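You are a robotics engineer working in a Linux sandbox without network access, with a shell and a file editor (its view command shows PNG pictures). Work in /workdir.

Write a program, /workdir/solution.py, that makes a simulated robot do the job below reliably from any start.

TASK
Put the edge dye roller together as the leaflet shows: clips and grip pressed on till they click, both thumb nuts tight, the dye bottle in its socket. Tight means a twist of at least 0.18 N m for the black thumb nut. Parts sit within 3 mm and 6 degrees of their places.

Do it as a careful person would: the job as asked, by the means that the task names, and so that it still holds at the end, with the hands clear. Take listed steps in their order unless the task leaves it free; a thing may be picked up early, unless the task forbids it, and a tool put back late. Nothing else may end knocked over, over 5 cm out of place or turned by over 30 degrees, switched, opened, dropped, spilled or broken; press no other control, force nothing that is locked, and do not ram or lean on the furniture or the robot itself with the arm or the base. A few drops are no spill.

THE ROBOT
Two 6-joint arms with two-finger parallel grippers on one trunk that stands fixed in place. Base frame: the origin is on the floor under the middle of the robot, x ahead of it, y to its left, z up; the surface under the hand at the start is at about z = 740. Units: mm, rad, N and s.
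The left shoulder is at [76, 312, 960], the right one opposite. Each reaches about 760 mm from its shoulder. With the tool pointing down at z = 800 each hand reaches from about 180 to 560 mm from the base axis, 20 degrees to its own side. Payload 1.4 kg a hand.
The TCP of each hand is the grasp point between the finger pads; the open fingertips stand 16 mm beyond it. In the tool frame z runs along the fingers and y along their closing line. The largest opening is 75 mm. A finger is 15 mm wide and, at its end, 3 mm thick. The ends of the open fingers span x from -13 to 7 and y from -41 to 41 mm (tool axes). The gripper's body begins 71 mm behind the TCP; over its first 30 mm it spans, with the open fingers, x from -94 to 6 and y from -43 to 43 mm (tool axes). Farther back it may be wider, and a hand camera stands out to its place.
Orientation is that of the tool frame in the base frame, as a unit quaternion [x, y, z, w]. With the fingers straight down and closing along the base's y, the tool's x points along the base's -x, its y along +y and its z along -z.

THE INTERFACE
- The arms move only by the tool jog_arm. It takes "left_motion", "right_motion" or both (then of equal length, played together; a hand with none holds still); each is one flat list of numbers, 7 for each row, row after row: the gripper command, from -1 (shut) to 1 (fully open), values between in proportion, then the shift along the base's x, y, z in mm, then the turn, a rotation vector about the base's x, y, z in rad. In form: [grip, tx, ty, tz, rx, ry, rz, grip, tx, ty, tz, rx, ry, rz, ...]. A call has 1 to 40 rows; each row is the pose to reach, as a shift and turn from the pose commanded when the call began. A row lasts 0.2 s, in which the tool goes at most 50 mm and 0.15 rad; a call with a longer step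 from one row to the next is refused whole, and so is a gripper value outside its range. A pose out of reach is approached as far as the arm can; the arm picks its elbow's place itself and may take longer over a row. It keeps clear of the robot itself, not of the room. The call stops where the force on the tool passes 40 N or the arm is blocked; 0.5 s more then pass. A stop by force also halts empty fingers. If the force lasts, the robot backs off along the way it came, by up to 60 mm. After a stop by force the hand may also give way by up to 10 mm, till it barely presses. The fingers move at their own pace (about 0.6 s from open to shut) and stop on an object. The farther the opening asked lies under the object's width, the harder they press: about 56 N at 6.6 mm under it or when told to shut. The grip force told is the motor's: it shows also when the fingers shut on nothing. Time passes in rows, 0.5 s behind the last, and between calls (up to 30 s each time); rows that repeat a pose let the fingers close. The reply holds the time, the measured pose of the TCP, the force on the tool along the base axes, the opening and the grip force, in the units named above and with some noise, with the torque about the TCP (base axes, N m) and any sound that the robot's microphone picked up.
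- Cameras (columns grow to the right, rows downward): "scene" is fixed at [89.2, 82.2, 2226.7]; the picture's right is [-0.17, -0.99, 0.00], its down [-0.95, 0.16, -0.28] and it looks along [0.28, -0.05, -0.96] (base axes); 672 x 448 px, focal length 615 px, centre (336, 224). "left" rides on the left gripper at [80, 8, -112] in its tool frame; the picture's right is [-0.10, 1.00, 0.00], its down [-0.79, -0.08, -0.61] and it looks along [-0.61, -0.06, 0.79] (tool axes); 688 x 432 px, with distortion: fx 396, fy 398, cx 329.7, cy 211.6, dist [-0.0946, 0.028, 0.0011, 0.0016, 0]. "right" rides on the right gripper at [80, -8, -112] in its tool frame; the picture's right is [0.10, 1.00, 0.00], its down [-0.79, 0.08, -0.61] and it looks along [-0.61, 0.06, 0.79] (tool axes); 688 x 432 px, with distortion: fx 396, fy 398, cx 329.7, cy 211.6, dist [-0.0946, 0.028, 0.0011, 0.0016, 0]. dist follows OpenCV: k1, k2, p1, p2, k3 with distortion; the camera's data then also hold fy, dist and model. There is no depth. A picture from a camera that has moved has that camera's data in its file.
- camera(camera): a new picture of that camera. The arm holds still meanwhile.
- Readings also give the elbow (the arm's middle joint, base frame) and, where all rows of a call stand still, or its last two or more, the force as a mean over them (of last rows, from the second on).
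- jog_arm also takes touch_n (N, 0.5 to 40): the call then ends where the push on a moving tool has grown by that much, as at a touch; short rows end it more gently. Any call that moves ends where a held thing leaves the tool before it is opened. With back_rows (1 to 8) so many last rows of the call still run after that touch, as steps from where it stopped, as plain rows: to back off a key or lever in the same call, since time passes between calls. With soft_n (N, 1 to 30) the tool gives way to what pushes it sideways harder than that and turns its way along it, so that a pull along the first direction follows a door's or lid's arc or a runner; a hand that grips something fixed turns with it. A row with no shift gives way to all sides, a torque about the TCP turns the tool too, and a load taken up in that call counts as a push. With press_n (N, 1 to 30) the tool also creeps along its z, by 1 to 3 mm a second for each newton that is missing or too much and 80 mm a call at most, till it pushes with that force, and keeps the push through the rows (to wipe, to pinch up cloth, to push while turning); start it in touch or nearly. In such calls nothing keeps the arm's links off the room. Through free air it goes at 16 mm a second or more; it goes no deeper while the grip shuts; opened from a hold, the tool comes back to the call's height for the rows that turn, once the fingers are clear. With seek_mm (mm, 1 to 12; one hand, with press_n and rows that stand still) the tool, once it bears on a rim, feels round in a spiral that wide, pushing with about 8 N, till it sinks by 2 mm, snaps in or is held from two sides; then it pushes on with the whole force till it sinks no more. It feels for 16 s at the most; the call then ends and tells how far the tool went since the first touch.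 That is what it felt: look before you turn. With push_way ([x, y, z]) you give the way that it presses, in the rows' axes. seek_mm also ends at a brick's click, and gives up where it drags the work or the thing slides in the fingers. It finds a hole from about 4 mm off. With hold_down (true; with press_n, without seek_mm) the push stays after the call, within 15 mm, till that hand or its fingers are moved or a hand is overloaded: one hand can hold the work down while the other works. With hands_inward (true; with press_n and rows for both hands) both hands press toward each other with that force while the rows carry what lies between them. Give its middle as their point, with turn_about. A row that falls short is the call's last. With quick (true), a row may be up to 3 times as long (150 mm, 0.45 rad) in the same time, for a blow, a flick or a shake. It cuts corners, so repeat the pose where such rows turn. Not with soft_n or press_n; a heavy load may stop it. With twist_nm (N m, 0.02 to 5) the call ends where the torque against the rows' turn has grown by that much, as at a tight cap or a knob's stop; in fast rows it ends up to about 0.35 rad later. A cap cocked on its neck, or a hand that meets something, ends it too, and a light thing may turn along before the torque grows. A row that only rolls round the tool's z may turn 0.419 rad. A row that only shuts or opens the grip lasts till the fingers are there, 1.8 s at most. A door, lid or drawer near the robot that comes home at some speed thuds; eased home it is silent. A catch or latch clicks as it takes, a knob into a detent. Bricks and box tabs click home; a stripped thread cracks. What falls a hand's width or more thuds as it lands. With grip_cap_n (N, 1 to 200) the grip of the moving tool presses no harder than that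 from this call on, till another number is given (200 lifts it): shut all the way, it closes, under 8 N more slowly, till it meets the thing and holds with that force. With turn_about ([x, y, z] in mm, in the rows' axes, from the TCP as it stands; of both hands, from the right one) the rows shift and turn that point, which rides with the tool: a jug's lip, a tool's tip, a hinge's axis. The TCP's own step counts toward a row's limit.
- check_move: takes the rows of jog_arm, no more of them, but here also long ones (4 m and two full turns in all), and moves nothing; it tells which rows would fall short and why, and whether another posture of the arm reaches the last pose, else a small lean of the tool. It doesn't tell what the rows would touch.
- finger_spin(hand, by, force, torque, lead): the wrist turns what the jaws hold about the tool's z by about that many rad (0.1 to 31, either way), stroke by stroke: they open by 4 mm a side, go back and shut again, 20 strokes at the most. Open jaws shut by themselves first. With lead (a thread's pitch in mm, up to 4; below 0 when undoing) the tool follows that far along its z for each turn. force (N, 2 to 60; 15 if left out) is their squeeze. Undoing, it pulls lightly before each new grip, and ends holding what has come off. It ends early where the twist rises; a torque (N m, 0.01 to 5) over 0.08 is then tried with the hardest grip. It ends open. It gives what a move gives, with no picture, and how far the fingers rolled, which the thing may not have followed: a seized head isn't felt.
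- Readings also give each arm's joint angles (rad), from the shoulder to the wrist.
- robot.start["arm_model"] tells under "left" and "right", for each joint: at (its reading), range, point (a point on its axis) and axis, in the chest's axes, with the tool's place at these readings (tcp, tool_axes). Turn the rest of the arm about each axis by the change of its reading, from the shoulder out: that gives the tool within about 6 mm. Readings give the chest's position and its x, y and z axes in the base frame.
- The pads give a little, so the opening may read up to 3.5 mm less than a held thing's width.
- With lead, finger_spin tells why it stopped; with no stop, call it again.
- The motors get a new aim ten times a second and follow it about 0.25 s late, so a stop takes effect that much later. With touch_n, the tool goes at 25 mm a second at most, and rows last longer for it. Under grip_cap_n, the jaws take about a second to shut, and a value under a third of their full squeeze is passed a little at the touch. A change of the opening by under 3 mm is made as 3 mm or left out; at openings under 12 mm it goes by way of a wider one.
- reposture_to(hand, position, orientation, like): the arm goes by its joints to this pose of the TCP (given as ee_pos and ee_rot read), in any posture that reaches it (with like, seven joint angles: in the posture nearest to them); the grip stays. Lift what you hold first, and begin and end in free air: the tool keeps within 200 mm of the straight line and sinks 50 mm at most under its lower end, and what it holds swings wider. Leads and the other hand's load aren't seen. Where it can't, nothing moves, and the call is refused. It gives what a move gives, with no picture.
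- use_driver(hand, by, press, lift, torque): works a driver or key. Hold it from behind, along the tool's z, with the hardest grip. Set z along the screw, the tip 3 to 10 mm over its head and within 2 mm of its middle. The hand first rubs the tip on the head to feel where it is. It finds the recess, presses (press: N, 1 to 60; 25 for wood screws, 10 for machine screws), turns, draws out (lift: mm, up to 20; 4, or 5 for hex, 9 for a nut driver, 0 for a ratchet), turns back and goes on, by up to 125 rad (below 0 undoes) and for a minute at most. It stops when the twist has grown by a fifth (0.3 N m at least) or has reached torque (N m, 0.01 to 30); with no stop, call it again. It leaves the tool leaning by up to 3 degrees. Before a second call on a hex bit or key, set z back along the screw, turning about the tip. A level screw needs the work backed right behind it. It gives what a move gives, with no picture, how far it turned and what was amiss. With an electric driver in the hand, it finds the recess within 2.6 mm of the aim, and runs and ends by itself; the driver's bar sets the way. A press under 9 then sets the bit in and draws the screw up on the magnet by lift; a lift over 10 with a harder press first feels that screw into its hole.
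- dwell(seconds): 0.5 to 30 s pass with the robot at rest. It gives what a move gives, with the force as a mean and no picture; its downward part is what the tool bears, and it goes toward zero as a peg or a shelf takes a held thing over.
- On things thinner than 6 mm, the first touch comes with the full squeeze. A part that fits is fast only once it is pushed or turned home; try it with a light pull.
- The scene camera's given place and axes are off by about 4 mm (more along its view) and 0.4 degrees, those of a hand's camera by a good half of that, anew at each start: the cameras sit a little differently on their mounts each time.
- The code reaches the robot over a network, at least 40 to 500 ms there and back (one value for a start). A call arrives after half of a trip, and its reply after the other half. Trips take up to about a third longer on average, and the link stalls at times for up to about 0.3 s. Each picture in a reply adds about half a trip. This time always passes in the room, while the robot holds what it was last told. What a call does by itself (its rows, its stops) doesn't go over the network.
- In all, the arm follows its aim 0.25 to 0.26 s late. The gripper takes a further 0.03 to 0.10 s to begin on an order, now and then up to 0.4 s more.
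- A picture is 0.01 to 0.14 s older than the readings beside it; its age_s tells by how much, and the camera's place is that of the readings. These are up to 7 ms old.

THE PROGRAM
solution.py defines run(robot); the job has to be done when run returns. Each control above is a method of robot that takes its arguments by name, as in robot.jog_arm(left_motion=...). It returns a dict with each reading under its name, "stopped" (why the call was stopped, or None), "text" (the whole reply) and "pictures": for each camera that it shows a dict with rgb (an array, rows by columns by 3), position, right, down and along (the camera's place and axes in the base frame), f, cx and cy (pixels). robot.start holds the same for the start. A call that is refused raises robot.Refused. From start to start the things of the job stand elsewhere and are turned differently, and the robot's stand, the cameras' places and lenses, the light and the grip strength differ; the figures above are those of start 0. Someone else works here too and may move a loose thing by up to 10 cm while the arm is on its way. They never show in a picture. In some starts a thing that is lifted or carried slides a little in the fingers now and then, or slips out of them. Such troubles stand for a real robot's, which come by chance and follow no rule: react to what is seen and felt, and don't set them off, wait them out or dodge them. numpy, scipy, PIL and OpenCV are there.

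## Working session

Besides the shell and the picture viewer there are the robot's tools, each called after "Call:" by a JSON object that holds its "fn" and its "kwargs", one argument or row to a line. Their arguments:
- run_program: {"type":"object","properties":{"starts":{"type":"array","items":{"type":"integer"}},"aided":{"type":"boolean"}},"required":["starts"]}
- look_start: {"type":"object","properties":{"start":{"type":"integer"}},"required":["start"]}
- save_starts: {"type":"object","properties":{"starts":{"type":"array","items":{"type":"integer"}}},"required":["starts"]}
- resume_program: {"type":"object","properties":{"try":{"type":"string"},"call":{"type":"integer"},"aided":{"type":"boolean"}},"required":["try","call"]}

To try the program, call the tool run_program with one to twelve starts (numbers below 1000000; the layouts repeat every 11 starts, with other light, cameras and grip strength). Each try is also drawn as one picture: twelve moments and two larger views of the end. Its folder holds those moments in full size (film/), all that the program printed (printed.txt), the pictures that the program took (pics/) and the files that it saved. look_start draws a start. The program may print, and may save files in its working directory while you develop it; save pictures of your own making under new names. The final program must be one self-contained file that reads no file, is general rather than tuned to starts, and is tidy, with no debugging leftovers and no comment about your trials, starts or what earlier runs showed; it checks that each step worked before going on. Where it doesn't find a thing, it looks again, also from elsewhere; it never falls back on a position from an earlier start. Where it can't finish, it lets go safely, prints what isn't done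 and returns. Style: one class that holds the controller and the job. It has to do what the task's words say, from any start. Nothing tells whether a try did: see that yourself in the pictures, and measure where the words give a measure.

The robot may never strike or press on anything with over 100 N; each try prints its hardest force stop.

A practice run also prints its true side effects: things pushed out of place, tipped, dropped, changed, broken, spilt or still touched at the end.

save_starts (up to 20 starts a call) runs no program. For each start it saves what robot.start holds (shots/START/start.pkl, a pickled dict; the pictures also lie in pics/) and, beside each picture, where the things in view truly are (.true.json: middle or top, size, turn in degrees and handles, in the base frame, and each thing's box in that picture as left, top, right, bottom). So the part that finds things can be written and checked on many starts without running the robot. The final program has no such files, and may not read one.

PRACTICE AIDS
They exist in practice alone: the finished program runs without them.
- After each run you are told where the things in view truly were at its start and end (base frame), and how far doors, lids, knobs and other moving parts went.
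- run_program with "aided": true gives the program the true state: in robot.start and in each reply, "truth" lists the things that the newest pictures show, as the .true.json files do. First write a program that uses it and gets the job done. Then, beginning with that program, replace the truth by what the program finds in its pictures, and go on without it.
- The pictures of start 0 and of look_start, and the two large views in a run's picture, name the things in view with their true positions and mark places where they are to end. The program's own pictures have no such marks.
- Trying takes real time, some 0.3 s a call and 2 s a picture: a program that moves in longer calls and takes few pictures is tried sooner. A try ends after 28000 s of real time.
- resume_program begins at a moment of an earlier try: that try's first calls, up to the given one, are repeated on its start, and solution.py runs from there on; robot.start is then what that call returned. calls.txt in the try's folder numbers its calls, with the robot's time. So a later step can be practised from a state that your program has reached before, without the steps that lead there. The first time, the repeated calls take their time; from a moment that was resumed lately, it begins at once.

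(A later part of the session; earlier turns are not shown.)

```bash
cd /workdir && sed -n 1,420p solution.py
```

```text
"""Puts the edge dye roller together.

The hand cameras find the parts by their edges and keep correcting the arms' readings. A planner chooses arm and
grasp, by way of the table where a part has to be turned over. Parts are let in by touch; every step is checked, and
taken up anew after a mishap.
"""
from collections import Counter
from functools import cache
from itertools import product
from types import SimpleNamespace as Record

import cv2
import numpy as np
from scipy.ndimage import gaussian_filter1d
from scipy.spatial import ConvexHull
from scipy.spatial.transform import Rotation

X, Y, Z = np.eye(3)
inv = np.linalg.inv
norm = np.linalg.norm
rad = np.radians


# ---------------------------------------------------------------- geometry

def unit(v):
    return np.asarray(v, float) / (norm(v, axis=-1, keepdims=True) + 1e-12)


def rot(vector):
    return cv2.Rodrigues(np.array(vector, float))[0]


def turn(axis, degrees):
    return rot(np.asarray(axis) * rad(degrees))


def rotvec(R):
    return Rotation.from_matrix(R[:3, :3]).as_rotvec()


def frame(p=(0, 0, 0), R=None):
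    M = np.eye(4)
    M[:3, 3] = p
    if R is not None:
        M[:3, :3] = R
    return M


def carry(M, points):
    return np.asarray(points, float) @ M[:3, :3].T + M[:3, 3]


def shifted(M, by):
    return frame(M[:3, 3] + by, M[:3, :3])


def nudged(M, twist):
    """M turned about its own origin by twist[3:] and shifted by twist[:3] (outer axes)."""
    return frame(M[:3, 3] + twist[:3], rot(twist[3:]) @ M[:3, :3])


def gap(A, B):
    """The twist that takes pose B to pose A."""
    return np.r_[A[:3, 3] - B[:3, 3], rotvec(A[:3, :3] @ B[:3, :3].T)]


def lever(offset):
    """Carries a twist over to a point that lies offset from its own."""
    A = np.eye(6)
    A[:3, 3:] = np.cross(np.eye(3), offset).T
    return A


def in_axes(R):
    return np.kron(np.eye(2), R[:3, :3])


def doubt(shift, lift, tilt, yaw):
    """A covariance of a pose, from mm sideways and upward and degrees of tilt and yaw."""
    return np.diag(np.square([shift, shift, lift, rad(tilt), rad(tilt), rad(yaw)]))


def distance(A, B):
    """How far apart two poses are, a radian counting as 300 mm."""
    twist = gap(A, B)
    return max(norm(twist[:3]), 300 * norm(twist[3:]))


def heading(v):
    return np.degrees(np.arctan2(v[1], v[0]))


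def angle(a, b):
    return np.degrees(np.arccos(np.clip(unit(a) @ unit(b), -1, 1)))


def swing(a, b):
    """The shortest turn that takes direction a to direction b."""
    return turn(unit(np.cross(a, b)), angle(a, b))


# ---------------------------------------------------------------- shapes
# A shape is a union of convex solids, with points sampled along its edges.

TONES = dict(table=(200, 200, 190), ceiling=(170, 170, 165), green=(52, 95, 70), wood=(170, 120, 66),
             red=(175, 48, 43), black=(45, 45, 47), blue=(40, 78, 155), brass=(175, 130, 25), cream=(200, 197, 182),
             brown=(52, 32, 28), white=(200, 200, 205), steel=(np.nan,) * 3)


def hull(corners, tone, step=3.0, edges=True):
    corners = np.array(corners, float)
    planes = np.unique(ConvexHull(corners).equations.round(4) + 0.0, axis=0)
    on = np.abs(corners @ planes[:, :3].T + planes[:, 3]) < 0.03
    rows = []
    for i in range(len(planes) if edges else 0):
        for j in range(i):
            both = corners[on[:, i] & on[:, j]]
            if len(both) == 2:
                n = max(1, round(norm(both[1] - both[0]) / step))
                for s in (np.arange(n) + 0.5) / n:
                    rows.append([both[0] + s * (both[1] - both[0]), unit(both[1] - both[0]),
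                                 planes[i, :3], planes[j, :3]])
    middle = corners.mean(axis=0)
    return Record(planes=planes, corners=corners, tone=tone, rows=np.reshape(rows, (-1, 4, 3)), hole=False,
                  middle=middle, radius=norm(corners - middle, axis=1).max())


def box(xs, ys, zs, tone, step=3.0, edges=True):
    return hull([(x, y, z) for x in xs for y in ys for z in zs], tone, step, edges)


def rod(centre, axis, span, radius, tone, step=3.0, hole=False):
    """A cylinder, or a cone where two radii are given; a hole shows its rims and hides nothing."""
    u = unit(np.cross(axis, Y if abs(axis[2]) > 0.9 else Z))
    v = np.cross(axis, u)
    radii = np.broadcast_to(radius, 2)
    ends = [np.array(centre, float) + s * axis for s in span]

    def spoke(a):
        return np.cos(a) * u + np.sin(a) * v

    def side(a):
        return unit(spoke(a) + axis * (radii[0] - radii[1]) / (span[1] - span[0]))

    rows = []
    for end, r, sign in zip(ends, radii, (-1, 1)):
        for a in np.linspace(0, 2 * np.pi, max(12, round(2 * np.pi * r / step)), endpoint=False):
            rows.append([end + r * spoke(a), spoke(a + np.pi / 2), sign * axis, -side(a) if hole else side(a)])
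    n = max(2, round((span[1] - span[0]) / step))
    for a in np.arange(0 if hole else 30) * np.pi / 15:
        p, q = (end + r * spoke(a) for end, r in zip(ends, radii))
        for s in (np.arange(n) + 0.5) / n:
            rows.append([p + s * (q - p), unit(q - p), side(a - np.pi / 30), side(a + np.pi / 30)])
    corners = [end + r * spoke(a) for end, r in zip(ends, radii) for a in np.arange(12) * np.pi / 6]
    solid = hull(corners, tone, edges=False)
    solid.rows, solid.hole = np.array(rows), hole
    return solid


def rounded_rim(half_length, half_width, height, radius, tone):
    """The outer edges of an open box with rounded corners; like a hole, it hides nothing."""
    solid = hull([((half_length - radius * (1 - np.cos(a))) * s, (half_width - radius * (1 - np.sin(a))) * t, z)
                  for s, t, z, a in product((-1, 1), (-1, 1), (0, height), np.linspace(0, np.pi / 2, 5))], tone)
    solid.hole = True
    return solid


def set_off(solid, by):
    planes = np.c_[solid.planes[:, :3], solid.planes[:, 3] - solid.planes[:, :3] @ by]
    return Record(planes=planes, corners=solid.corners + by, tone=solid.tone, middle=solid.middle + by,
                  radius=solid.radius)


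def depth_in(solid, points):
    return -(points @ solid.planes[:, :3].T + solid.planes[:, 3]).max(axis=-1)


def shape(*parts):
    """Joins solids and drops the edges that the union hides or smooths over."""
    solids = [s for s in parts if not s.hole]
    rows, tones = [], []
    for part in parts:
        p, _, n1, n2 = part.rows.transpose(1, 0, 2)
        keep = np.ones(len(p), bool)
        if not part.hole:
            others = [s for s in solids if s is not part]
            alike = [s for s in others if s.tone == part.tone]

            def inside(a, b, among):
                return sum((depth_in(s, p + 0.2 * (a * n1 + b * n2)) > 0 for s in among), np.zeros(len(p))) > 0

            keep = ~inside(1, 1, others) | (inside(1, -1, others) != inside(-1, 1, others))
            keep &= inside(1, 1, others) | ~(inside(1, -1, alike) | inside(-1, 1, alike))
        rows.append(part.rows[keep])
        tones += [TONES[part.tone]] * keep.sum()
    corners = np.concatenate([s.corners for s in solids])
    middle = (corners.min(axis=0) + corners.max(axis=0)) / 2
    return Record(solids=solids, rows=np.concatenate(rows), tones=np.reshape(tones, (-1, 3)), corners=corners,
                  middle=middle, radius=norm(corners - middle, axis=1).max())


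def first_hits(items, eye, points):
    """Where the rays from eye through points first meet the placed shapes: fraction of the way, and tone."""
    rays = points - eye
    reach = np.full(len(points), np.inf)
    tones = np.tile(np.array(TONES['table'], float), (len(points), 1))
    for form, pose in items:
        start, local = (eye - pose[:3, 3]) @ pose[:3, :3], rays @ pose[:3, :3]
        ways = unit(local)

        def passing(ball):
            to = ball.middle - start
            return np.flatnonzero(to @ to - (ways @ to) ** 2 < ball.radius ** 2)

        for solid in form.solids if len(passing(form)) else ():
            near = passing(solid)
            if not len(near):
                continue
            slope = local[near] @ solid.planes[:, :3].T + 1e-12
            t = -(solid.planes[:, :3] @ start + solid.planes[:, 3]) / slope
            enter = np.where(slope < 0, t, 0).max(axis=1)
            hit = (enter < np.where(slope > 0, t, np.inf).min(axis=1)) & (enter < reach[near])
            reach[near[hit]] = enter[hit]
            tones[near[hit]] = TONES[solid.tone]
    return reach, tones


# ---------------------------------------------------------------- pictures

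def project(picture, camera, points):
    """Pixels and depths of points, seen from the camera pose."""
    c = carry(inv(camera), points)
    depth = np.maximum(c[..., 2], 1.0)
    x, y = np.clip(c[..., 0] / depth, -1.5, 1.5), np.clip(c[..., 1] / depth, -1.5, 1.5)
    k1, k2, p1, p2, k3 = picture.get('dist', np.zeros(5))
    r2 = x * x + y * y
    gain = 1 + r2 * (k1 + r2 * (k2 + r2 * k3))
    u = x * gain + 2 * p1 * x * y + p2 * (r2 + 2 * x * x)
    v = y * gain + p1 * (r2 + 2 * y * y) + 2 * p2 * x * y
    pixels = np.stack([u * picture['f'] + picture['cx'], v * picture.get('fy', picture['f']) + picture['cy']], -1)
    return pixels, c[..., 2]


def sight(picture, camera, pixels):
    """Unit rays through pixels."""
    K = np.array([[picture['f'], 0, picture['cx']], [0, picture.get('fy', picture['f']), picture['cy']], [0, 0, 1]])
    flat = cv2.undistortPoints(np.reshape(pixels, (-1, 1, 2)).astype(float), K,
                               np.array(picture.get('dist', np.zeros(5)), float))[:, 0]
    return unit(np.c_[flat, np.ones(len(flat))] @ camera[:3, :3].T)


def given_camera(picture):
    axes = np.array([picture['right'], picture['down'], picture['along']]).T
    return frame(picture['position'], Rotation.from_matrix(axes).as_matrix())


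def in_frame(picture, pixels, depth, border=3):
    height, width = picture['rgb'].shape[:2]
    return (depth > 30) & (pixels > border).all(-1) & (pixels < (width - border, height - border)).all(-1)


def outline(picture, camera, form, pose, scene, border=3):
    """The edge points of a placed shape that the camera should see, and the colour step due at each.

    Steel has no tone of its own; the points where it mirrors the ceiling are marked skyward."""
    eye = camera[:3, 3]
    p = carry(pose, form.rows[:, 0])
    along, n1, n2 = (form.rows[:, k] @ pose[:3, :3].T for k in (1, 2, 3))
    way = unit(eye - p)
    f1, f2 = (n1 * way).sum(1), (n2 * way).sum(1)
    rim = f1 * f2 < 0
    pixels, depth = project(picture, camera, p)
    crease = (f1 > 0.06) & (f2 > 0.06) & ((n1 * n2).sum(1) < 0.9)
    end_on = np.abs((along * way).sum(1)) > 0.97
    k = np.flatnonzero((rim | crease) & in_frame(picture, pixels, depth, border) & ~end_on)
    across = unit(np.cross(along[k], way[k]))
    across *= np.sign((across * (n1 + n2)[k]).sum(1, keepdims=True) + 1e-9)
    beside = np.where(rim[k], depth[k] * 1.2 / picture['f'], 0)
    reach, tones = first_hits(scene, eye, p[k] + across * beside[:, None])
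    clear = (1 - reach) * depth[k] < np.where(rim[k], 2.2, 0.7)
    due = np.where(rim[k, None], tones - form.tones[k], np.nan)
    k, across, due = k[clear], across[clear], due[clear]
    run = unit(project(picture, camera, p[k] + 0.5 * along[k])[0] - pixels[k])
    normal = run[:, ::-1] * (1, -1)
    step = ((project(picture, camera, p[k] + 0.1 * across)[0] - pixels[k]) * normal).sum(1, keepdims=True) * 10
    skyward = np.where(f1 > f2, 2 * f1 * n1[:, 2], 2 * f2 * n2[:, 2]) - way[:, 2] > 0.1
    return Record(points=p[k], pixels=pixels[k], normal=normal * np.sign(step), due=due, rim=rim[k],
                  tones=form.tones[k], gain=across * np.abs(step), skyward=(skyward & np.isnan(form.tones[:, 0]))[k])


def hue(colours):
    """What is left of colours when their brightness is taken out, and so is much the same in light and shade."""
    grey = colours.mean(axis=-1, keepdims=True)
    return (colours - grey) / (grey + 12)


def edge_marks(picture, line, span, count=5):
    """For each outline point the likeliest edges within span pixels across it: offsets and strengths."""
    offsets = np.arange(-span - 3, span + 3.01, 0.5)
    grid = line.pixels[:, None] + offsets[None, :, None] * line.normal[:, None]
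    run = (line.normal[:, ::-1] * (1, -1))[:, None]
    strips = [cv2.remap(picture['levels'], (grid + s * run).astype(np.float32), None, cv2.INTER_LINEAR,
                        borderMode=cv2.BORDER_REPLICATE) for s in (-1.3, 0, 1.3)]
    colours = sum(strips) / 3
    slope = gaussian_filter1d(colours, 1.3, axis=1, order=1) * 2
    askew = norm(gaussian_filter1d(strips[2] - strips[0], 1.3, axis=1), axis=2) / 2.6
    contrast = np.nan_to_num(norm(line.due, axis=1))[:, None]
    known = contrast > 45
    size = norm(slope, axis=2)
    alike = (slope * unit(np.nan_to_num(line.due))[:, None]).sum(2) / (size + 1e-6)
    tint = np.nan_to_num(hue(line.tones + line.due) - hue(line.tones))[:, None]
    tinted = (gaussian_filter1d(hue(colours), 2.5, axis=1, order=1) * tint).sum(2) / ((tint * tint).sum(2) + 0.3)
    fits = np.where(known, np.clip(np.maximum(0.25 + 1.5 * alike, 24 * tinted - 0.4), 0.03, 1), 1)
    floor = 1.5 + 0.025 * colours.mean(axis=2) + 0.025 * contrast * known
    a, b, c = size[:, :-2], size[:, 1:-1], size[:, 2:]
    strength = np.where((b > a) & (b >= c) & (np.abs(offsets[1:-1]) <= span),
                        (fits * size ** 2 / (size ** 2 + floor ** 2 + 5 * askew ** 2))[:, 1:-1], 0)
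    where = offsets[1:-1] + 0.25 * np.clip((a - c) / np.minimum(a - 2 * b + c, -1e-6), -1, 1)
    best = np.argsort(-strength, axis=1)[:, :count]
    return np.take_along_axis(where, best, 1), np.take_along_axis(strength, best, 1)


def support(where, strength, moved, blur):
    """How well marks lie on an outline that was moved across itself, and each mark's share in that."""
    near = strength * np.exp(-0.5 * ((where - moved[:, None]) / blur) ** 2)
    total = near.sum(1) + 0.12
    return near.max(1), near / total[:, None]


def best_shift(J, where, strength, root, mean, span, rng):
    """The parameter change (prior: mean, and root of the covariance) that lays an outline on marks within span.

    Returns the change and the information that the picture gives about it."""
    A = J @ root
    rest = J @ mean
    worth = min(1.0, 6.0 / np.sqrt(len(J)))

    def settle(e):
        for blur in (1.8, 1.4, 1.1, 0.9, 0.8, 0.7):
            share = support(where, strength, A @ e + rest, blur)[1]
            w = share.sum(1) * worth / blur ** 2
            aim = (share * where).sum(1) / (share.sum(1) + 1e-9) - rest
            e = np.linalg.solve((A.T * w) @ A + np.eye(6), A.T @ (w * aim))
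        fit = support(where, strength, A @ e + rest, 1.0)[0]
        return worth * np.log(fit + 0.2).sum() - 0.5 * e @ e, e, w

    def scattered(seeds, count, pixels):
        scatter = np.linalg.cholesky(inv(A.T @ A / len(A) * 6 / pixels ** 2 + np.eye(6)))
        steps = rng.normal(size=(count * len(seeds), 6)) * rng.uniform(0.4, 1.3, (count * len(seeds), 1))
        return np.r_[seeds, np.repeat(seeds, count, axis=0) + steps @ scatter.T]

    kept = here = np.linalg.solve(root, -mean)[None]
    if span > 5:
        bins = np.arange(-span - 6, span + 6, 0.5)
        few = rng.permutation(len(J))[:240]
        for count, pixels, blur, keep in ((1800, span * 0.7, max(1.8, span / 6), 40),
                                          (30, span * 0.3, max(1.5, span / 9), 20), (30, span * 0.15, 1.2, 4)):
            tries = scattered(kept, count, pixels)
            table = np.log(0.2 + (strength[few, :, None] * np.exp(
                -0.5 * ((where[few, :, None] - bins) / blur) ** 2)).max(1))
            at = np.clip((tries @ A[few].T + rest[few] - bins[0]) * 2 + 0.5, 0, len(bins) - 1).astype(int)
            score = table[np.arange(len(few)), at].mean(1) * len(J) * worth - 0.5 * (tries ** 2).sum(1)
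            kept = tries[np.argsort(-score)[:keep]]
        kept = np.r_[here, kept]
    _, e, w = max(map(settle, kept), key=lambda r: r[0])
    return root @ e + mean, (J.T * w) @ J

# ---------------------------------------------------------------- the kit
# Each part is described as it sits in the finished roller, in the base's axes.

TABLE = 740.0
ORIGIN = np.zeros(3)
SIDES = (-1, 1)
LEVEL = np.eye(3)


def pinch(point, axis, width, face, cost=0.0):
    """Two opposite faces for the pads: where to aim, the closing line, and the faces' extent (low, high)."""
    return Record(point=np.array(point, float), axis=axis, width=width, face=np.array(face, float), cost=cost)


def kind(name, parts, seats=(), pinches=(), rests=(LEVEL,), falls=(), stands=(), fold=1, axis=Z, weight=0.0, way=-Z,
         entry=0.0, stop=0.0, drop=0.0, slack=(1.2, 1.2), play=(0.7, 0.7, 0.3, 0.4, 0.4, 0.6), press=(), host=None):
    """A sort of thing.

    rests: ways it may lie or be set down; falls: ways it comes to lie only by a fall; stands: only by a hand;
    fold: the order of its symmetry about axis.
    It goes in along way. It meets a rim at entry before its seat, unless it is within slack (along x, and across), and
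    slides in till stop before it, the last drop of that by itself. play: how loosely it sits, in mm and degrees;
    press: the forces to try till it snaps; host: the sort that takes it."""
    form = shape(*parts)
    return Record(name=name, form=form, laden=form, middle=form.middle, radius=form.radius, weight=weight,
                  seats=[frame(p) for p in seats], pinches=pinches, rests=rests, falls=falls, stands=stands, axis=axis,
                  round=fold > 2, spins=np.array([frame(R=turn(axis, 360 * k / fold)) for k in range(fold)]),
                  way=way, entry=entry, stop=stop, drop=drop, slack=np.array(slack), press=press, host=host,
                  play=np.diag(np.r_[play[:3], rad(play[3:])] ** 2), riders=(), grasps=None)


def base_solids():
    solids = [box((-79.6, 79.6), (-99.8, 99.8), (0, 11.3), 'green', 4),
              rod((30.2, 78.2, 0), Z, (11.3, 27.6), 20.4, 'green'),
              rod((30.2, 78.2, 0), Z, (11.3, 27.6), 16.5, 'green', hole=True)]
    for s in SIDES:
        y, wall = 36.5 * s, (11.3, 25.3)
        solids += [box((62.7 * s, 77.7 * s), (-13.6, 39.7), (11.3, 67.4), 'green'),
                   rod((70 * s, 28, 0), Z, (67.4, 87.1), 2.6, 'steel', 2),
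                   box((49.2 * s, 52.9 * s), (-19.7, 19.7), (11.3, 16.8), 'green'),
                   box((-12, 12), (99.8 * s, 122.2 * s), (0, 2.9), 'steel')]
        for t in SIDES:
            solids += [box((-49.7, 49.7), (y + 5.5 * t, y + 9.4 * t), wall, 'green'),
                       box((45.7 * t, 49.7 * t), (y - 5.5, y + 5.5), wall, 'green')]
    return solids


BASE = kind('base', base_solids())
PARTS_BOARD = kind('parts board', [
    box((-85, 85), (-145, 145), (0, 8.3), 'wood', 5),
    *[box((-65, 5), (y + 5.5 * s, y + 11.3 * s), (8.3, 20), 'wood', 5) for y in (25, -35) for s in SIDES],
    *[box((60 + 3 * s, 60 + 9 * s), (y - 4, y + 4), (8.3, 19), 'wood', 5) for y in (15, -45) for s in SIDES],
```

Call:
{"fn": "run_program", "kwargs": {
  "starts": [179,180,181,182,183,184,185,186,187,188,189,190]
}}

```text
start 179: the program ran to its end; ended at 1334 s after 582 calls; force stops 0; side effects: none; picture: runs/025_start179/film.png
truly, at the start (base frame, mm): dye trough middle [500.0, 471.0, 754.0], turned -37.0 degrees; small dye bottle middle [734.0, 278.0, 789.0], turned -108.0 degrees; bearing cheek middle [529.0, 266.0, 772.0], turned -92.0 degrees; bearing cheek middle [527.0, 206.0, 772.0], turned -92.0 degrees; black wiper bar middle [617.0, 222.0, 761.0], turned -92.0 degrees; brass roller middle [417.0, -236.0, 781.0], turned 171.0 degrees; steel work plate middle [444.0, -379.0, 763.0], turned -99.0 degrees; blue guide fence middle [432.0, -452.0, 771.0], turned -99.0 degrees; red bearing clip middle [662.0, 180.0, 747.0], turned -27.0 degrees; red bearing clip middle [428.0, 284.0, 747.0], turned 176.0 degrees; black turning grip middle [512.0, -205.0, 765.0], turned -99.0 degrees; black thumb nut middle [585.0, -581.0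, 752.0], turned -7.0 degrees; black thumb nut middle [703.0, -226.0, 752.0], turned -65.0 degrees; roller rest middle [452.0, -328.0, 762.0], turned -99.0 degrees
truly, at the end (base frame, mm): dye trough middle [533.0, -49.0, 766.0], turned -90.0 degrees; small dye bottle middle [564.0, 28.0, 801.0], turned -153.0 degrees; bearing cheek middle [533.0, -86.0, 775.0], turned -90.0 degrees; bearing cheek middle [533.0, -14.0, 775.0], turned -90.0 degrees; black wiper bar middle [560.0, -51.0, 794.0], turned -90.0 degrees; brass roller middle [525.0, -58.0, 788.0], turned 179.0 degrees; steel work plate middle [533.0, -39.0, 811.0], turned -90.0 degrees; blue guide fence middle [534.0, -23.0, 823.0], turned -90.0 degrees; red bearing clip middle [525.0, -87.0, 800.0], turned -89.0 degrees; red bearing clip middle [525.0, -13.0, 800.0], turned 89.0 degrees; black turning grip middle [525.0, -108.0, 788.0], turned 174.0 degrees; black thumb nut middle [463.0, -22.0, 830.0], turned 35.0 degrees; black thumb nut middle [603.0, -22.0, 830.0], turned -67.0 degrees
While trying to fit the plate: the plate has slipped out.

start 180: the program ran to its end; ended at 1635 s after 640 calls; force stops 0; side effects: none; picture: runs/025_start180/film.png
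truly, at the start (base frame, mm): dye trough middle [701.0, 373.0, 754.0], turned -147.0 degrees; small dye bottle middle [656.0, 231.0, 789.0], turned 147.0 degrees; bearing cheek middle [467.0, 266.0, 772.0], turned -94.0 degrees; bearing cheek middle [463.0, 206.0, 772.0], turned -94.0 degrees; black wiper bar middle [554.0, 220.0, 761.0], turned -94.0 degrees; brass roller middle [380.0, -271.0, 781.0], turned 173.0 degrees; steel work plate middle [413.0, -413.0, 763.0], turned -97.0 degrees; blue guide fence middle [404.0, -487.0, 771.0], turned -97.0 degrees; red bearing clip middle [576.0, 418.0, 747.0], turned -70.0 degrees; red bearing clip middle [406.0, 68.0, 747.0], turned 77.0 degrees; black turning grip middle [474.0, -237.0, 765.0], turned -97.0 degrees; black thumb nut middle [379.0, -62.0, 752.0], turned 152.0 degrees; black thumb nut middle [404.0, -159.0, 752.0], turned -92.0 degrees; roller rest middle [419.0, -362.0, 762.0], turned -97.0 degrees; roller parts board middle [495.0, 239.0, 750.0], turned -94.0 degrees
truly, at the end (base frame, mm): dye trough middle [532.0, -50.0, 766.0], turned 90.0 degrees; small dye bottle middle [563.0, 28.0, 801.0], turned 132.0 degrees; bearing cheek middle [533.0, -87.0, 775.0], turned -90.0 degrees; bearing cheek middle [533.0, -14.0, 775.0], turned -90.0 degrees; black wiper bar middle [559.0, -49.0, 794.0], turned -90.0 degrees; brass roller middle [525.0, -59.0, 788.0], turned -180.0 degrees; steel work plate middle [533.0, -40.0, 811.0], turned -90.0 degrees; blue guide fence middle [532.0, -24.0, 823.0], turned -90.0 degrees; red bearing clip middle [525.0, -14.0, 800.0], turned -91.0 degrees; red bearing clip middle [525.0, -87.0, 800.0], turned 89.0 degrees; black turning grip middle [525.0, -110.0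, 788.0], turned 20.0 degrees; black thumb nut middle [463.0, -22.0, 830.0], turned 61.0 degrees; black thumb nut middle [603.0, -22.0, 830.0], turned -52.0 degrees

start 181: the program ran to its end; ended at 1353 s after 622 calls; force stops 0; side effects: none; picture: runs/025_start181/film.png
truly, at the start (base frame, mm): dye trough middle [546.0, 399.0, 763.0], turned -47.0 degrees; small dye bottle middle [756.0, 382.0, 789.0], turned -171.0 degrees; bearing cheek middle [503.0, 292.0, 772.0], turned -91.0 degrees; bearing cheek middle [502.0, 232.0, 772.0], turned -91.0 degrees; black wiper bar middle [592.0, 251.0, 761.0], turned -91.0 degrees; brass roller middle [505.0, -296.0, 781.0], turned 159.0 degrees; steel work plate middle [502.0, -442.0, 763.0], turned -111.0 degrees; blue guide fence middle [475.0, -511.0, 771.0], turned -111.0 degrees; red bearing clip middle [407.0, 247.0, 747.0], turned 120.0 degrees; red bearing clip middle [669.0, -50.0, 747.0], turned 153.0 degrees; black turning grip middle [605.0, -287.0, 765.0], turned -111.0 degrees; black thumb nut middle [662.0, 104.0, 752.0], turned -11.0 degrees; black thumb nut middle [387.0, -67.0, 752.0], turned 148.0 degrees; roller rest middle [520.0, -394.0, 762.0], turned -111.0 degrees; roller parts board middle [533.0, 267.0, 750.0], turned -91.0 degrees
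truly, at the end (base frame, mm): dye trough middle [532.0, -49.0, 766.0], turned -90.0 degrees; small dye bottle middle [564.0, 28.0, 801.0], turned 144.0 degrees; bearing cheek middle [533.0, -14.0, 775.0], turned -90.0 degrees; bearing cheek middle [533.0, -86.0, 775.0], turned -90.0 degrees; black wiper bar middle [559.0, -50.0, 794.0], turned -90.0 degrees; brass roller middle [525.0, -58.0, 788.0], turned 180.0 degrees; steel work plate middle [532.0, -39.0, 811.0], turned -90.0 degrees; blue guide fence middle [534.0, -23.0, 823.0], turned -90.0 degrees; red bearing clip middle [525.0, -14.0, 800.0], turned 90.0 degrees; red bearing clip middle [525.0, -86.0, 800.0], turned 91.0 degrees; black turning grip middle [524.0, -109.0, 788.0], turned 176.0 degrees; black thumb nut middle [603.0, -22.0, 830.0], turned -99.0 degrees; black thumb nut middle [463.0, -22.0, 830.0], turned 74.0 degrees
While trying to fit the cheek: the cheek does not seem to sit.
While trying to fit the nut: the nut is not where it was.

start 182: the program ran to its end; ended at 1555 s after 663 calls; force stops 0; side effects: none; picture: runs/025_start182/film.png
truly, at the start (base frame, mm): dye trough middle [652.0, 233.0, 754.0], turned -86.0 degrees; small dye bottle middle [470.0, 131.0, 768.0], turned 14.0 degrees; bearing cheek middle [398.0, 354.0, 772.0], turned -80.0 degrees; bearing cheek middle [409.0, 295.0, 772.0], turned -80.0 degrees; black wiper bar middle [494.0, 330.0, 761.0], turned -80.0 degrees; brass roller middle [416.0, -182.0, 781.0], turned 152.0 degrees; steel work plate middle [396.0, -326.0, 763.0], turned -118.0 degrees; blue guide fence middle [361.0, -392.0, 771.0], turned -118.0 degrees; red bearing clip middle [426.0, 52.0, 747.0], turned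 -35.0 degrees; red bearing clip middle [424.0, 232.0, 756.0], turned 30.0 degrees; black turning grip middle [516.0, -184.0, 765.0], turned -118.0 degrees; black thumb nut middle [682.0, 114.0, 752.0], turned -48.0 degrees; black thumb nut middle [654.0, -62.0, 752.0], turned -104.0 degrees; roller parts board middle [432.0, 334.0, 750.0], turned -80.0 degrees; roller rest middle [419.0, -281.0, 762.0], turned -118.0 degrees
truly, at the end (base frame, mm): dye trough middle [533.0, 49.0, 766.0], turned -90.0 degrees; small dye bottle middle [563.0, 129.0, 801.0], turned 26.0 degrees; bearing cheek middle [533.0, 13.0, 775.0], turned -90.0 degrees; bearing cheek middle [533.0, 86.0, 775.0], turned -90.0 degrees; black wiper bar middle [559.0, 50.0, 794.0], turned -91.0 degrees; brass roller middle [524.0, 42.0, 788.0], turned 180.0 degrees; steel work plate middle [532.0, 61.0, 811.0], turned -90.0 degrees; blue guide fence middle [532.0, 77.0, 823.0], turned -90.0 degrees; red bearing clip middle [525.0, 13.0, 800.0], turned -90.0 degrees; red bearing clip middle [525.0, 86.0, 800.0], turned 89.0 degrees; black turning grip middle [524.0, -9.0, 788.0], turned 0.0 degrees; black thumb nut middle [603.0, 78.0, 830.0], turned -76.0 degrees; black thumb nut middle [463.0, 78.0, 830.0], turned -70.0 degrees

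start 183: the program ran to its end; ended at 1590 s after 689 calls; force stops 0; side effects: none; picture: runs/025_start183/film.png
truly, at the start (base frame, mm): dye trough middle [440.0, 486.0, 763.0], turned -166.0 degrees; small dye bottle middle [707.0, 416.0, 789.0], turned -98.0 degrees; bearing cheek middle [489.0, 373.0, 772.0], turned -92.0 degrees; bearing cheek middle [486.0, 313.0, 772.0], turned -92.0 degrees; black wiper bar middle [577.0, 329.0, 761.0], turned -92.0 degrees; brass roller middle [430.0, -175.0, 781.0], turned -176.0 degrees; steel work plate middle [489.0, -308.0, 763.0], turned -86.0 degrees; blue guide fence middle [494.0, -383.0, 771.0], turned -86.0 degrees; red bearing clip middle [503.0, 173.0, 747.0], turned -104.0 degrees; red bearing clip middle [630.0, 168.0, 747.0], turned 48.0 degrees; black turning grip middle [517.0, -124.0, 765.0], turned -86.0 degrees; black thumb nut middle [530.0, -494.0, 752.0], turned -33.0 degrees; black thumb nut middle [735.0, -214.0, 752.0], turned 127.0 degrees; roller rest middle [485.0, -258.0, 762.0], turned -86.0 degrees; roller parts board middle [518.0, 347.0, 750.0], turned -92.0 degrees
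truly, at the end (base frame, mm): dye trough middle [582.0, 49.0, 766.0], turned 90.0 degrees; small dye bottle middle [613.0, 128.0, 801.0], turned -145.0 degrees; bearing cheek middle [583.0, 86.0, 775.0], turned -90.0 degrees; bearing cheek middle [583.0, 14.0, 775.0], turned -90.0 degrees; black wiper bar middle [609.0, 49.0, 794.0], turned -90.0 degrees; brass roller middle [575.0, 42.0, 788.0], turned 179.0 degrees; steel work plate middle [583.0, 60.0, 811.0], turned -90.0 degrees; blue guide fence middle [584.0, 77.0, 823.0], turned -90.0 degrees; red bearing clip middle [575.0, 14.0, 800.0], turned -91.0 degrees; red bearing clip middle [575.0, 86.0, 800.0], turned 90.0 degrees; black turning grip middle [574.0, -9.0, 788.0], turned -1.0 degrees; black thumb nut middle [513.0, 78.0, 830.0], turned 47.0 degrees; black thumb nut middle [653.0, 78.0, 830.0], turned -142.0 degrees
While trying to fit the plate: the plate has slipped out.

start 184: the program ran to its end; ended at 1562 s after 700 calls; force stops 0; side effects: none; picture: runs/025_start184/film.png
truly, at the start (base frame, mm): dye trough middle [364.0, 333.0, 763.0], turned 103.0 degrees; small dye bottle middle [673.0, 212.0, 789.0], turned 105.0 degrees; bearing cheek middle [447.0, 252.0, 772.0], turned -75.0 degrees; bearing cheek middle [463.0, 194.0, 772.0], turned -75.0 degrees; black wiper bar middle [544.0, 237.0, 761.0], turned -75.0 degrees; brass roller middle [409.0, -231.0, 781.0], turned 167.0 degrees; steel work plate middle [425.0, -376.0, 763.0], turned -103.0 degrees; blue guide fence middle [407.0, -448.0, 771.0], turned -103.0 degrees; red bearing clip middle [418.0, 8.0, 747.0], turned -54.0 degrees; red bearing clip middle [552.0, 435.0, 747.0], turned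 111.0 degrees; black turning grip middle [506.0, -208.0, 765.0], turned -103.0 degrees; black thumb nut middle [650.0, -57.0, 752.0], turned 107.0 degrees; black thumb nut middle [616.0, -237.0, 752.0], turned -159.0 degrees; roller rest middle [437.0, -326.0, 762.0], turned -103.0 degrees; roller parts board middle [482.0, 236.0, 750.0], turned -75.0 degrees
truly, at the end (base frame, mm): dye trough middle [532.0, -51.0, 766.0], turned -90.0 degrees; small dye bottle middle [563.0, 28.0, 801.0], turned 60.0 degrees; bearing cheek middle [533.0, -87.0, 775.0], turned -90.0 degrees; bearing cheek middle [533.0, -14.0, 775.0], turned -90.0 degrees; black wiper bar middle [559.0, -50.0, 794.0], turned -90.0 degrees; brass roller middle [525.0, -59.0, 788.0], turned -180.0 degrees; steel work plate middle [534.0, -39.0, 811.0], turned -90.0 degrees; blue guide fence middle [533.0, -23.0, 823.0], turned -90.0 degrees; red bearing clip middle [525.0, -87.0, 800.0], turned -89.0 degrees; red bearing clip middle [525.0, -14.0, 800.0], turned 90.0 degrees; black turning grip middle [526.0, -109.0, 788.0], turned 1.0 degrees; black thumb nut middle [603.0, -22.0, 830.0], turned 41.0 degrees; black thumb nut middle [463.0, -22.0, 830.0], turned -174.0 degrees
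While trying to fit the trough: the trough is not where it was.

start 185: the program ran to its end; ended at 1435 s after 681 calls; force stops 0; side effects: none; picture: runs/025_start185/film.png
truly, at the start (base frame, mm): dye trough middle [348.0, 356.0, 754.0], turned 119.0 degrees; small dye bottle middle [547.0, 551.0, 789.0], turned -63.0 degrees; bearing cheek middle [508.0, 375.0, 772.0], turned -90.0 degrees; bearing cheek middle [508.0, 315.0, 772.0], turned -90.0 degrees; black wiper bar middle [598.0, 335.0, 761.0], turned -90.0 degrees; brass roller middle [435.0, -165.0, 781.0], turned -179.0 degrees; steel work plate middle [488.0, -300.0, 763.0], turned -89.0 degrees; blue guide fence middle [489.0, -375.0, 771.0], turned -89.0 degrees; red bearing clip middle [432.0, 280.0, 747.0], turned 169.0 degrees; red bearing clip middle [667.0, 241.0, 747.0], turned -138.0 degrees; black turning grip middle [524.0, -118.0, 765.0], turned -89.0 degrees; black thumb nut middle [351.0, -14.0, 752.0], turned 19.0 degrees; black thumb nut middle [690.0, -75.0, 752.0], turned -8.0 degrees; roller rest middle [487.0, -249.0, 762.0], turned -89.0 degrees; roller parts board middle [538.0, 350.0, 750.0], turned -90.0 degrees
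truly, at the end (base frame, mm): dye trough middle [534.0, 50.0, 766.0], turned 90.0 degrees; small dye bottle middle [564.0, 128.0, 801.0], turned -153.0 degrees; bearing cheek middle [533.0, 86.0, 775.0], turned -90.0 degrees; bearing cheek middle [533.0, 14.0, 775.0], turned -90.0 degrees; black wiper bar middle [559.0, 49.0, 794.0], turned -90.0 degrees; brass roller middle [525.0, 42.0, 788.0], turned 180.0 degrees; steel work plate middle [532.0, 60.0, 811.0], turned -90.0 degrees; blue guide fence middle [534.0, 77.0, 823.0], turned -90.0 degrees; red bearing clip middle [525.0, 14.0, 800.0], turned -91.0 degrees; red bearing clip middle [525.0, 86.0, 800.0], turned -90.0 degrees; black turning grip middle [524.0, -9.0, 788.0], turned 179.0 degrees; black thumb nut middle [463.0, 78.0, 830.0], turned -42.0 degrees; black thumb nut middle [603.0, 78.0, 830.0], turned 112.0 degrees
While trying to fit the cheek: the cheek has slipped out.

start 186: the program ran to its end; ended at 1251 s after 552 calls; force stops 0; side effects: none; picture: runs/025_start186/film.png
truly, at the start (base frame, mm): dye trough middle [670.0, 349.0, 754.0], turned -100.0 degrees; small dye bottle middle [319.0, 294.0, 789.0], turned -51.0 degrees; bearing cheek middle [463.0, 554.0, 772.0], turned -86.0 degrees; bearing cheek middle [466.0, 495.0, 772.0], turned -86.0 degrees; black wiper bar middle [555.0, 520.0, 761.0], turned -86.0 degrees; brass roller middle [530.0, -15.0, 781.0], turned 157.0 degrees; steel work plate middle [522.0, -161.0, 763.0], turned -113.0 degrees; blue guide fence middle [493.0, -229.0, 771.0], turned -113.0 degrees; red bearing clip middle [384.0, 602.0, 747.0], turned 66.0 degrees; red bearing clip middle [423.0, 368.0, 748.0], turned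 51.0 degrees; black turning grip middle [630.0, -9.0, 765.0], turned -113.0 degrees; black thumb nut middle [661.0, -49.0, 761.0], turned 64.0 degrees; black thumb nut middle [591.0, 104.0, 752.0], turned 33.0 degrees; roller parts board middle [494.0, 531.0, 750.0], turned -86.0 degrees; roller rest middle [542.0, -114.0, 762.0], turned -113.0 degrees
truly, at the end (base frame, mm): dye trough middle [483.0, 199.0, 766.0], turned -90.0 degrees; small dye bottle middle [514.0, 278.0, 801.0], turned 114.0 degrees; bearing cheek middle [483.0, 236.0, 775.0], turned -90.0 degrees; bearing cheek middle [483.0, 164.0, 775.0], turned -90.0 degrees; black wiper bar middle [509.0, 199.0, 794.0], turned -90.0 degrees; brass roller middle [475.0, 191.0, 788.0], turned 180.0 degrees; steel work plate middle [482.0, 211.0, 811.0], turned -90.0 degrees; blue guide fence middle [482.0, 226.0, 823.0], turned -90.0 degrees; red bearing clip middle [475.0, 236.0, 800.0], turned 89.0 degrees; red bearing clip middle [475.0, 164.0, 800.0], turned 90.0 degrees; black turning grip middle [474.0, 141.0, 788.0], turned 0.0 degrees; black thumb nut middle [553.0, 228.0, 830.0], turned 79.0 degrees; black thumb nut middle [413.0, 228.0, 830.0], turned -42.0 degrees; roller parts board middle [494.0, 531.0, 750.0], turned -86.0 degrees
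While trying to fit the trough: the trough has slipped out.

start 187: the program ran to its end; ended at 2041 s after 782 calls; force stops 0; side effects: none; picture: runs/025_start187/film.png
truly, at the start (base frame, mm): dye trough middle [550.0, 440.0, 759.0], turned 3.0 degrees; small dye bottle middle [471.0, 356.0, 797.0], turned 77.0 degrees; bearing cheek middle [480.0, 293.0, 772.0], turned -100.0 degrees; bearing cheek middle [470.0, 233.0, 772.0], turned -100.0 degrees; black wiper bar middle [562.0, 238.0, 761.0], turned -100.0 degrees; brass roller middle [497.0, -286.0, 781.0], turned -180.0 degrees; steel work plate middle [547.0, -423.0, 763.0], turned -90.0 degrees; blue guide fence middle [548.0, -497.0, 771.0], turned -90.0 degrees; red bearing clip middle [428.0, 35.0, 747.0], turned 153.0 degrees; red bearing clip middle [653.0, 175.0, 747.0], turned -17.0 degrees; black turning grip middle [586.0, -241.0, 765.0], turned -90.0 degrees; black thumb nut middle [352.0, -235.0, 752.0], turned -77.0 degrees; black thumb nut middle [682.0, -122.0, 752.0], turned -34.0 degrees; roller rest middle [547.0, -372.0, 762.0], turned -90.0 degrees; roller parts board middle [505.0, 263.0, 750.0], turned -100.0 degrees
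truly, at the end (base frame, mm): dye trough middle [532.0, -49.0, 766.0], turned -90.0 degrees; small dye bottle middle [563.0, 29.0, 801.0], turned 61.0 degrees; bearing cheek middle [533.0, -86.0, 775.0], turned -90.0 degrees; bearing cheek middle [533.0, -14.0, 775.0], turned -90.0 degrees; black wiper bar middle [559.0, -52.0, 794.0], turned -90.0 degrees; brass roller middle [525.0, -58.0, 788.0], turned -180.0 degrees; steel work plate middle [534.0, -38.0, 811.0], turned -90.0 degrees; blue guide fence middle [534.0, -24.0, 823.0], turned -89.0 degrees; red bearing clip middle [525.0, -14.0, 800.0], turned -90.0 degrees; red bearing clip middle [525.0, -86.0, 800.0], turned -89.0 degrees; black turning grip middle [525.0, -109.0, 788.0], turned 1.0 degrees; black thumb nut middle [463.0, -22.0, 830.0], turned -20.0 degrees; black thumb nut middle [603.0, -22.0, 830.0], turned -50.0 degrees
While trying to fit the wiper: the wiper does not go in.
While trying to fit the clip: the clip is not where it was.

start 188: the program ran to its end; ended at 1431 s after 638 calls; force stops 0; side effects: none; picture: runs/025_start188/film.png
truly, at the start (base frame, mm): dye trough middle [259.0, 140.0, 754.0], turned -148.0 degrees; small dye bottle middle [390.0, -31.0, 756.0], turned -178.0 degrees; bearing cheek middle [548.0, 149.0, 772.0], turned -105.0 degrees; bearing cheek middle [533.0, 91.0, 772.0], turned -105.0 degrees; black wiper bar middle [625.0, 87.0, 761.0], turned -105.0 degrees; brass roller middle [427.0, -437.0, 781.0], turned 166.0 degrees; steel work plate middle [442.0, -582.0, 763.0], turned -104.0 degrees; blue guide fence middle [425.0, -654.0, 771.0], turned -104.0 degrees; red bearing clip middle [446.0, -318.0, 747.0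], turned 143.0 degrees; red bearing clip middle [655.0, 43.0, 747.0], turned 115.0 degrees; black turning grip middle [524.0, -415.0, 765.0], turned -104.0 degrees; black thumb nut middle [344.0, -206.0, 752.0], turned -35.0 degrees; black thumb nut middle [667.0, -337.0, 752.0], turned -46.0 degrees; roller rest middle [454.0, -533.0, 762.0], turned -104.0 degrees
truly, at the end (base frame, mm): dye trough middle [483.0, -199.0, 766.0], turned 90.0 degrees; small dye bottle middle [514.0, -122.0, 801.0], turned 157.0 degrees; bearing cheek middle [483.0, -237.0, 775.0], turned -90.0 degrees; bearing cheek middle [483.0, -163.0, 775.0], turned -90.0 degrees; black wiper bar middle [508.0, -199.0, 794.0], turned -90.0 degrees; brass roller middle [475.0, -208.0, 788.0], turned -180.0 degrees; steel work plate middle [483.0, -188.0, 811.0], turned -90.0 degrees; blue guide fence middle [484.0, -173.0, 823.0], turned -90.0 degrees; red bearing clip middle [475.0, -237.0, 800.0], turned 90.0 degrees; black turning grip middle [475.0, -259.0, 788.0], turned 179.0 degrees; black thumb nut middle [413.0, -172.0, 830.0], turned 132.0 degrees; black thumb nut middle [553.0, -172.0, 830.0], turned -59.0 degrees; roller rest middle [455.0, -533.0, 762.0], turned -104.0 degrees

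start 189: the program ran to its end; ended at 1535 s after 656 calls; force stops 0; side effects: none; picture: runs/025_start189/film.png
truly, at the start (base frame, mm): dye trough middle [398.0, 382.0, 763.0], turned 158.0 degrees; small dye bottle middle [503.0, 533.0, 756.0], turned 19.0 degrees; bearing cheek middle [473.0, 322.0, 772.0], turned -71.0 degrees; bearing cheek middle [492.0, 265.0, 772.0], turned -71.0 degrees; black wiper bar middle [571.0, 313.0, 761.0], turned -71.0 degrees; brass roller middle [534.0, -246.0, 781.0], turned 158.0 degrees; steel work plate middle [529.0, -392.0, 763.0], turned -112.0 degrees; blue guide fence middle [501.0, -461.0, 771.0], turned -112.0 degrees; red bearing clip middle [660.0, -21.0, 747.0], turned 33.0 degrees; red bearing clip middle [526.0, -1.0, 759.0], turned 98.0 degrees; black turning grip middle [634.0, -238.0, 765.0], turned -112.0 degrees; black thumb nut middle [362.0, -116.0, 752.0], turned -31.0 degrees; black thumb nut middle [364.0, -20.0, 752.0], turned 111.0 degrees; roller rest middle [548.0, -344.0, 762.0], turned -112.0 degrees; roller parts board middle [510.0, 308.0, 750.0], turned -71.0 degrees
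truly, at the end (base frame, mm): dye trough middle [532.0, 1.0, 766.0], turned 90.0 degrees; small dye bottle middle [564.0, 78.0, 801.0], turned -24.0 degrees; bearing cheek middle [533.0, -37.0, 775.0], turned -90.0 degrees; bearing cheek middle [533.0, 36.0, 775.0], turned -90.0 degrees; black wiper bar middle [559.0, 0.0, 794.0], turned -91.0 degrees; brass roller middle [525.0, -8.0, 788.0], turned 179.0 degrees; steel work plate middle [532.0, 10.0, 811.0], turned -90.0 degrees; blue guide fence middle [533.0, 27.0, 823.0], turned -90.0 degrees; red bearing clip middle [525.0, 36.0, 800.0], turned 89.0 degrees; red bearing clip middle [525.0, -37.0, 800.0], turned 89.0 degrees; black turning grip middle [524.0, -59.0, 788.0], turned -1.0 degrees; black thumb nut middle [603.0, 28.0, 830.0], turned -1.0 degrees; black thumb nut middle [463.0, 28.0, 830.0], turned 142.0 degrees
While trying to fit the clip: the clip is not where it was.

start 190: the program ran to its end; ended at 1481 s after 642 calls; force stops 0; side effects: none; picture: runs/025_start190/film.png
truly, at the start (base frame, mm): dye trough middle [500.0, 471.0, 754.0], turned -37.0 degrees; small dye bottle middle [734.0, 278.0, 789.0], turned -108.0 degrees; bearing cheek middle [529.0, 266.0, 772.0], turned -92.0 degrees; bearing cheek middle [527.0, 206.0, 772.0], turned -92.0 degrees; black wiper bar middle [617.0, 222.0, 761.0], turned -92.0 degrees; brass roller middle [417.0, -236.0, 781.0], turned 171.0 degrees; steel work plate middle [444.0, -379.0, 763.0], turned -99.0 degrees; blue guide fence middle [432.0, -452.0, 771.0], turned -99.0 degrees; red bearing clip middle [662.0, 180.0, 747.0], turned -27.0 degrees; red bearing clip middle [428.0, 284.0, 747.0], turned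 176.0 degrees; black turning grip middle [512.0, -205.0, 765.0], turned -99.0 degrees; black thumb nut middle [585.0, -581.0, 752.0], turned -7.0 degrees; black thumb nut middle [703.0, -226.0, 752.0], turned -65.0 degrees; roller rest middle [452.0, -328.0, 762.0], turned -99.0 degrees; roller parts board middle [558.0, 240.0, 750.0], turned -92.0 degrees
truly, at the end (base frame, mm): dye trough middle [532.0, -50.0, 766.0], turned -90.0 degrees; small dye bottle middle [564.0, 28.0, 801.0], turned -154.0 degrees; bearing cheek middle [533.0, -87.0, 775.0], turned -90.0 degrees; bearing cheek middle [533.0, -14.0, 775.0], turned -90.0 degrees; black wiper bar middle [559.0, -49.0, 794.0], turned -90.0 degrees; brass roller middle [524.0, -58.0, 788.0], turned 180.0 degrees; steel work plate middle [533.0, -39.0, 811.0], turned -90.0 degrees; blue guide fence middle [534.0, -23.0, 823.0], turned -90.0 degrees; red bearing clip middle [525.0, -87.0, 800.0], turned -91.0 degrees; red bearing clip middle [525.0, -14.0, 800.0], turned 90.0 degrees; black turning grip middle [524.0, -109.0, 788.0], turned 179.0 degrees; black thumb nut middle [463.0, -22.0, 830.0], turned 42.0 degrees; black thumb nut middle [603.0, -22.0, 830.0], turned -64.0 degrees
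```

```bash
cd /workdir && cp solution.py old/solution_025.py && cp -r src old/src_025 && ls runs/025_start188 runs/025_start188/film | head -40 && cat runs/025_start188/printed.txt && grep -n -i "click" runs/025_start188/calls.txt | head; tail -3 runs/025_start188/calls.txt | cut -c1-200; for s in 179 180 181 182 183 184 185 186 187 188 189 190; do echo $s $(cat runs/025_start$s/printed.txt | tr '\n' '|'); done
```

```text
runs/025_start188:
calls.txt
film
film.png
pics
printed.txt
solution.py

runs/025_start188/film:
00_0s.png
01_38s.png
02_94s.png
03_165s.png
04_244s.png
05_349s.png
06_490s.png
07_679s.png
08_882s.png
09_1096s.png
10_1286s.png
11_1431s.png
636 1425.0 s jog_arm
637 1425.1 s camera
638 1430.9 s jog_arm
179 While trying to fit the plate: the plate has slipped out.|
180
181 While trying to fit the cheek: the cheek does not seem to sit.|While trying to fit the nut: the nut is not where it was.|
182
183 While trying to fit the plate: the plate has slipped out.|
184 While trying to fit the trough: the trough is not where it was.|
185 While trying to fit the cheek: the cheek has slipped out.|
186 While trying to fit the trough: the trough has slipped out.|
187 While trying to fit the wiper: the wiper does not go in.|While trying to fit the clip: the clip is not where it was.|
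188
189 While trying to fit the clip: the clip is not where it was.|
190
```

View /workdir/runs/025_start188/film.png

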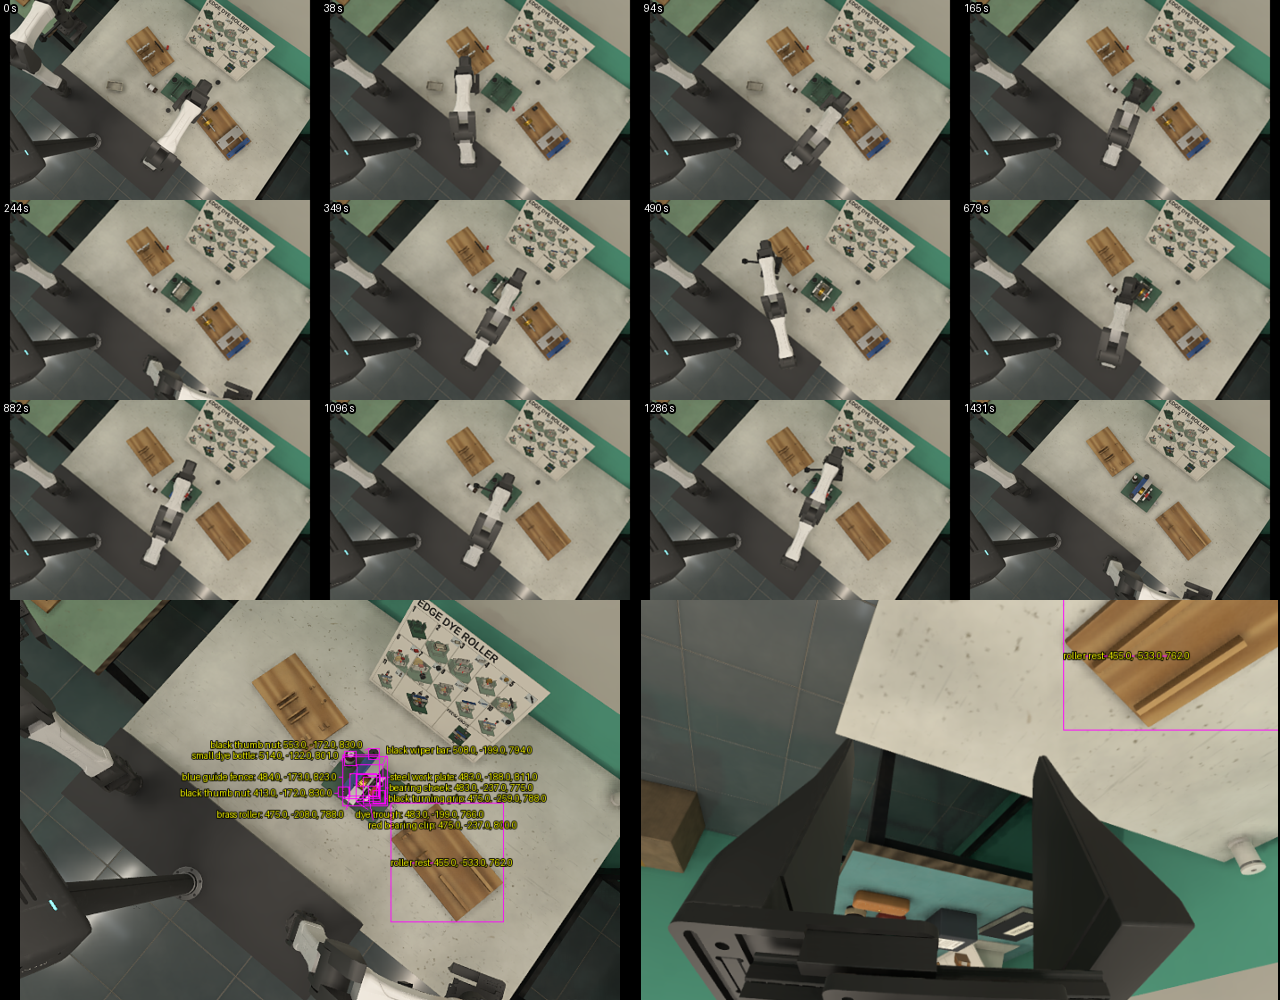

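```bash
cd /workdir && cat tmp/t55.py; ls runs/025_start188/pics | wc -l; ls runs/025_start188/pics | tail -8; head -5 runs/025_start188/calls.txt; awk '$2>470 && $2<900' runs/025_start188/calls.txt | grep -c camera
```

```text
import sys,glob,cv2,numpy as np
run=sys.argv[1]; lo,hi=map(float,sys.argv[2:4]); d=f'/workdir/runs/{run}'
calls=[l.split() for l in open(d+'/calls.txt') if 'camera' in l]
fs=[x for x in sorted(glob.glob(d+'/pics/*.png')) if '/000_' not in x]
ims=[]
for c,f in zip(calls,fs):
    if lo<=float(c[1])<=hi:
        im=cv2.imread(f); im=im[40:300,200:500] if len(sys.argv)<5 else cv2.resize(im,(344,216),interpolation=cv2.INTER_AREA)
        im=im.copy(); cv2.putText(im,f'{c[0]} {float(c[1]):.0f}s {f[-9:-4]}',(3,14),0,.5,(255,0,255),1); ims.append(im)
print(len(ims)); ims=ims[:42]; n=7 if len(sys.argv)<5 else 6
while len(ims)%n: ims.append(ims[0]*0)
cv2.imwrite('/workdir/tmp/a.png',np.vstack([np.hstack(ims[i:i+n]) for i in range(0,len(ims),n)]))
336
676_right.json
676_right.png
678_right.json
678_right.png
680_right.json
680_right.png
693_right.json
693_right.png
1 3.1 s jog_arm
2 6.6 s jog_arm
3 6.7 s camera
4 11.7 s jog_arm
5 11.8 s camera
65
```

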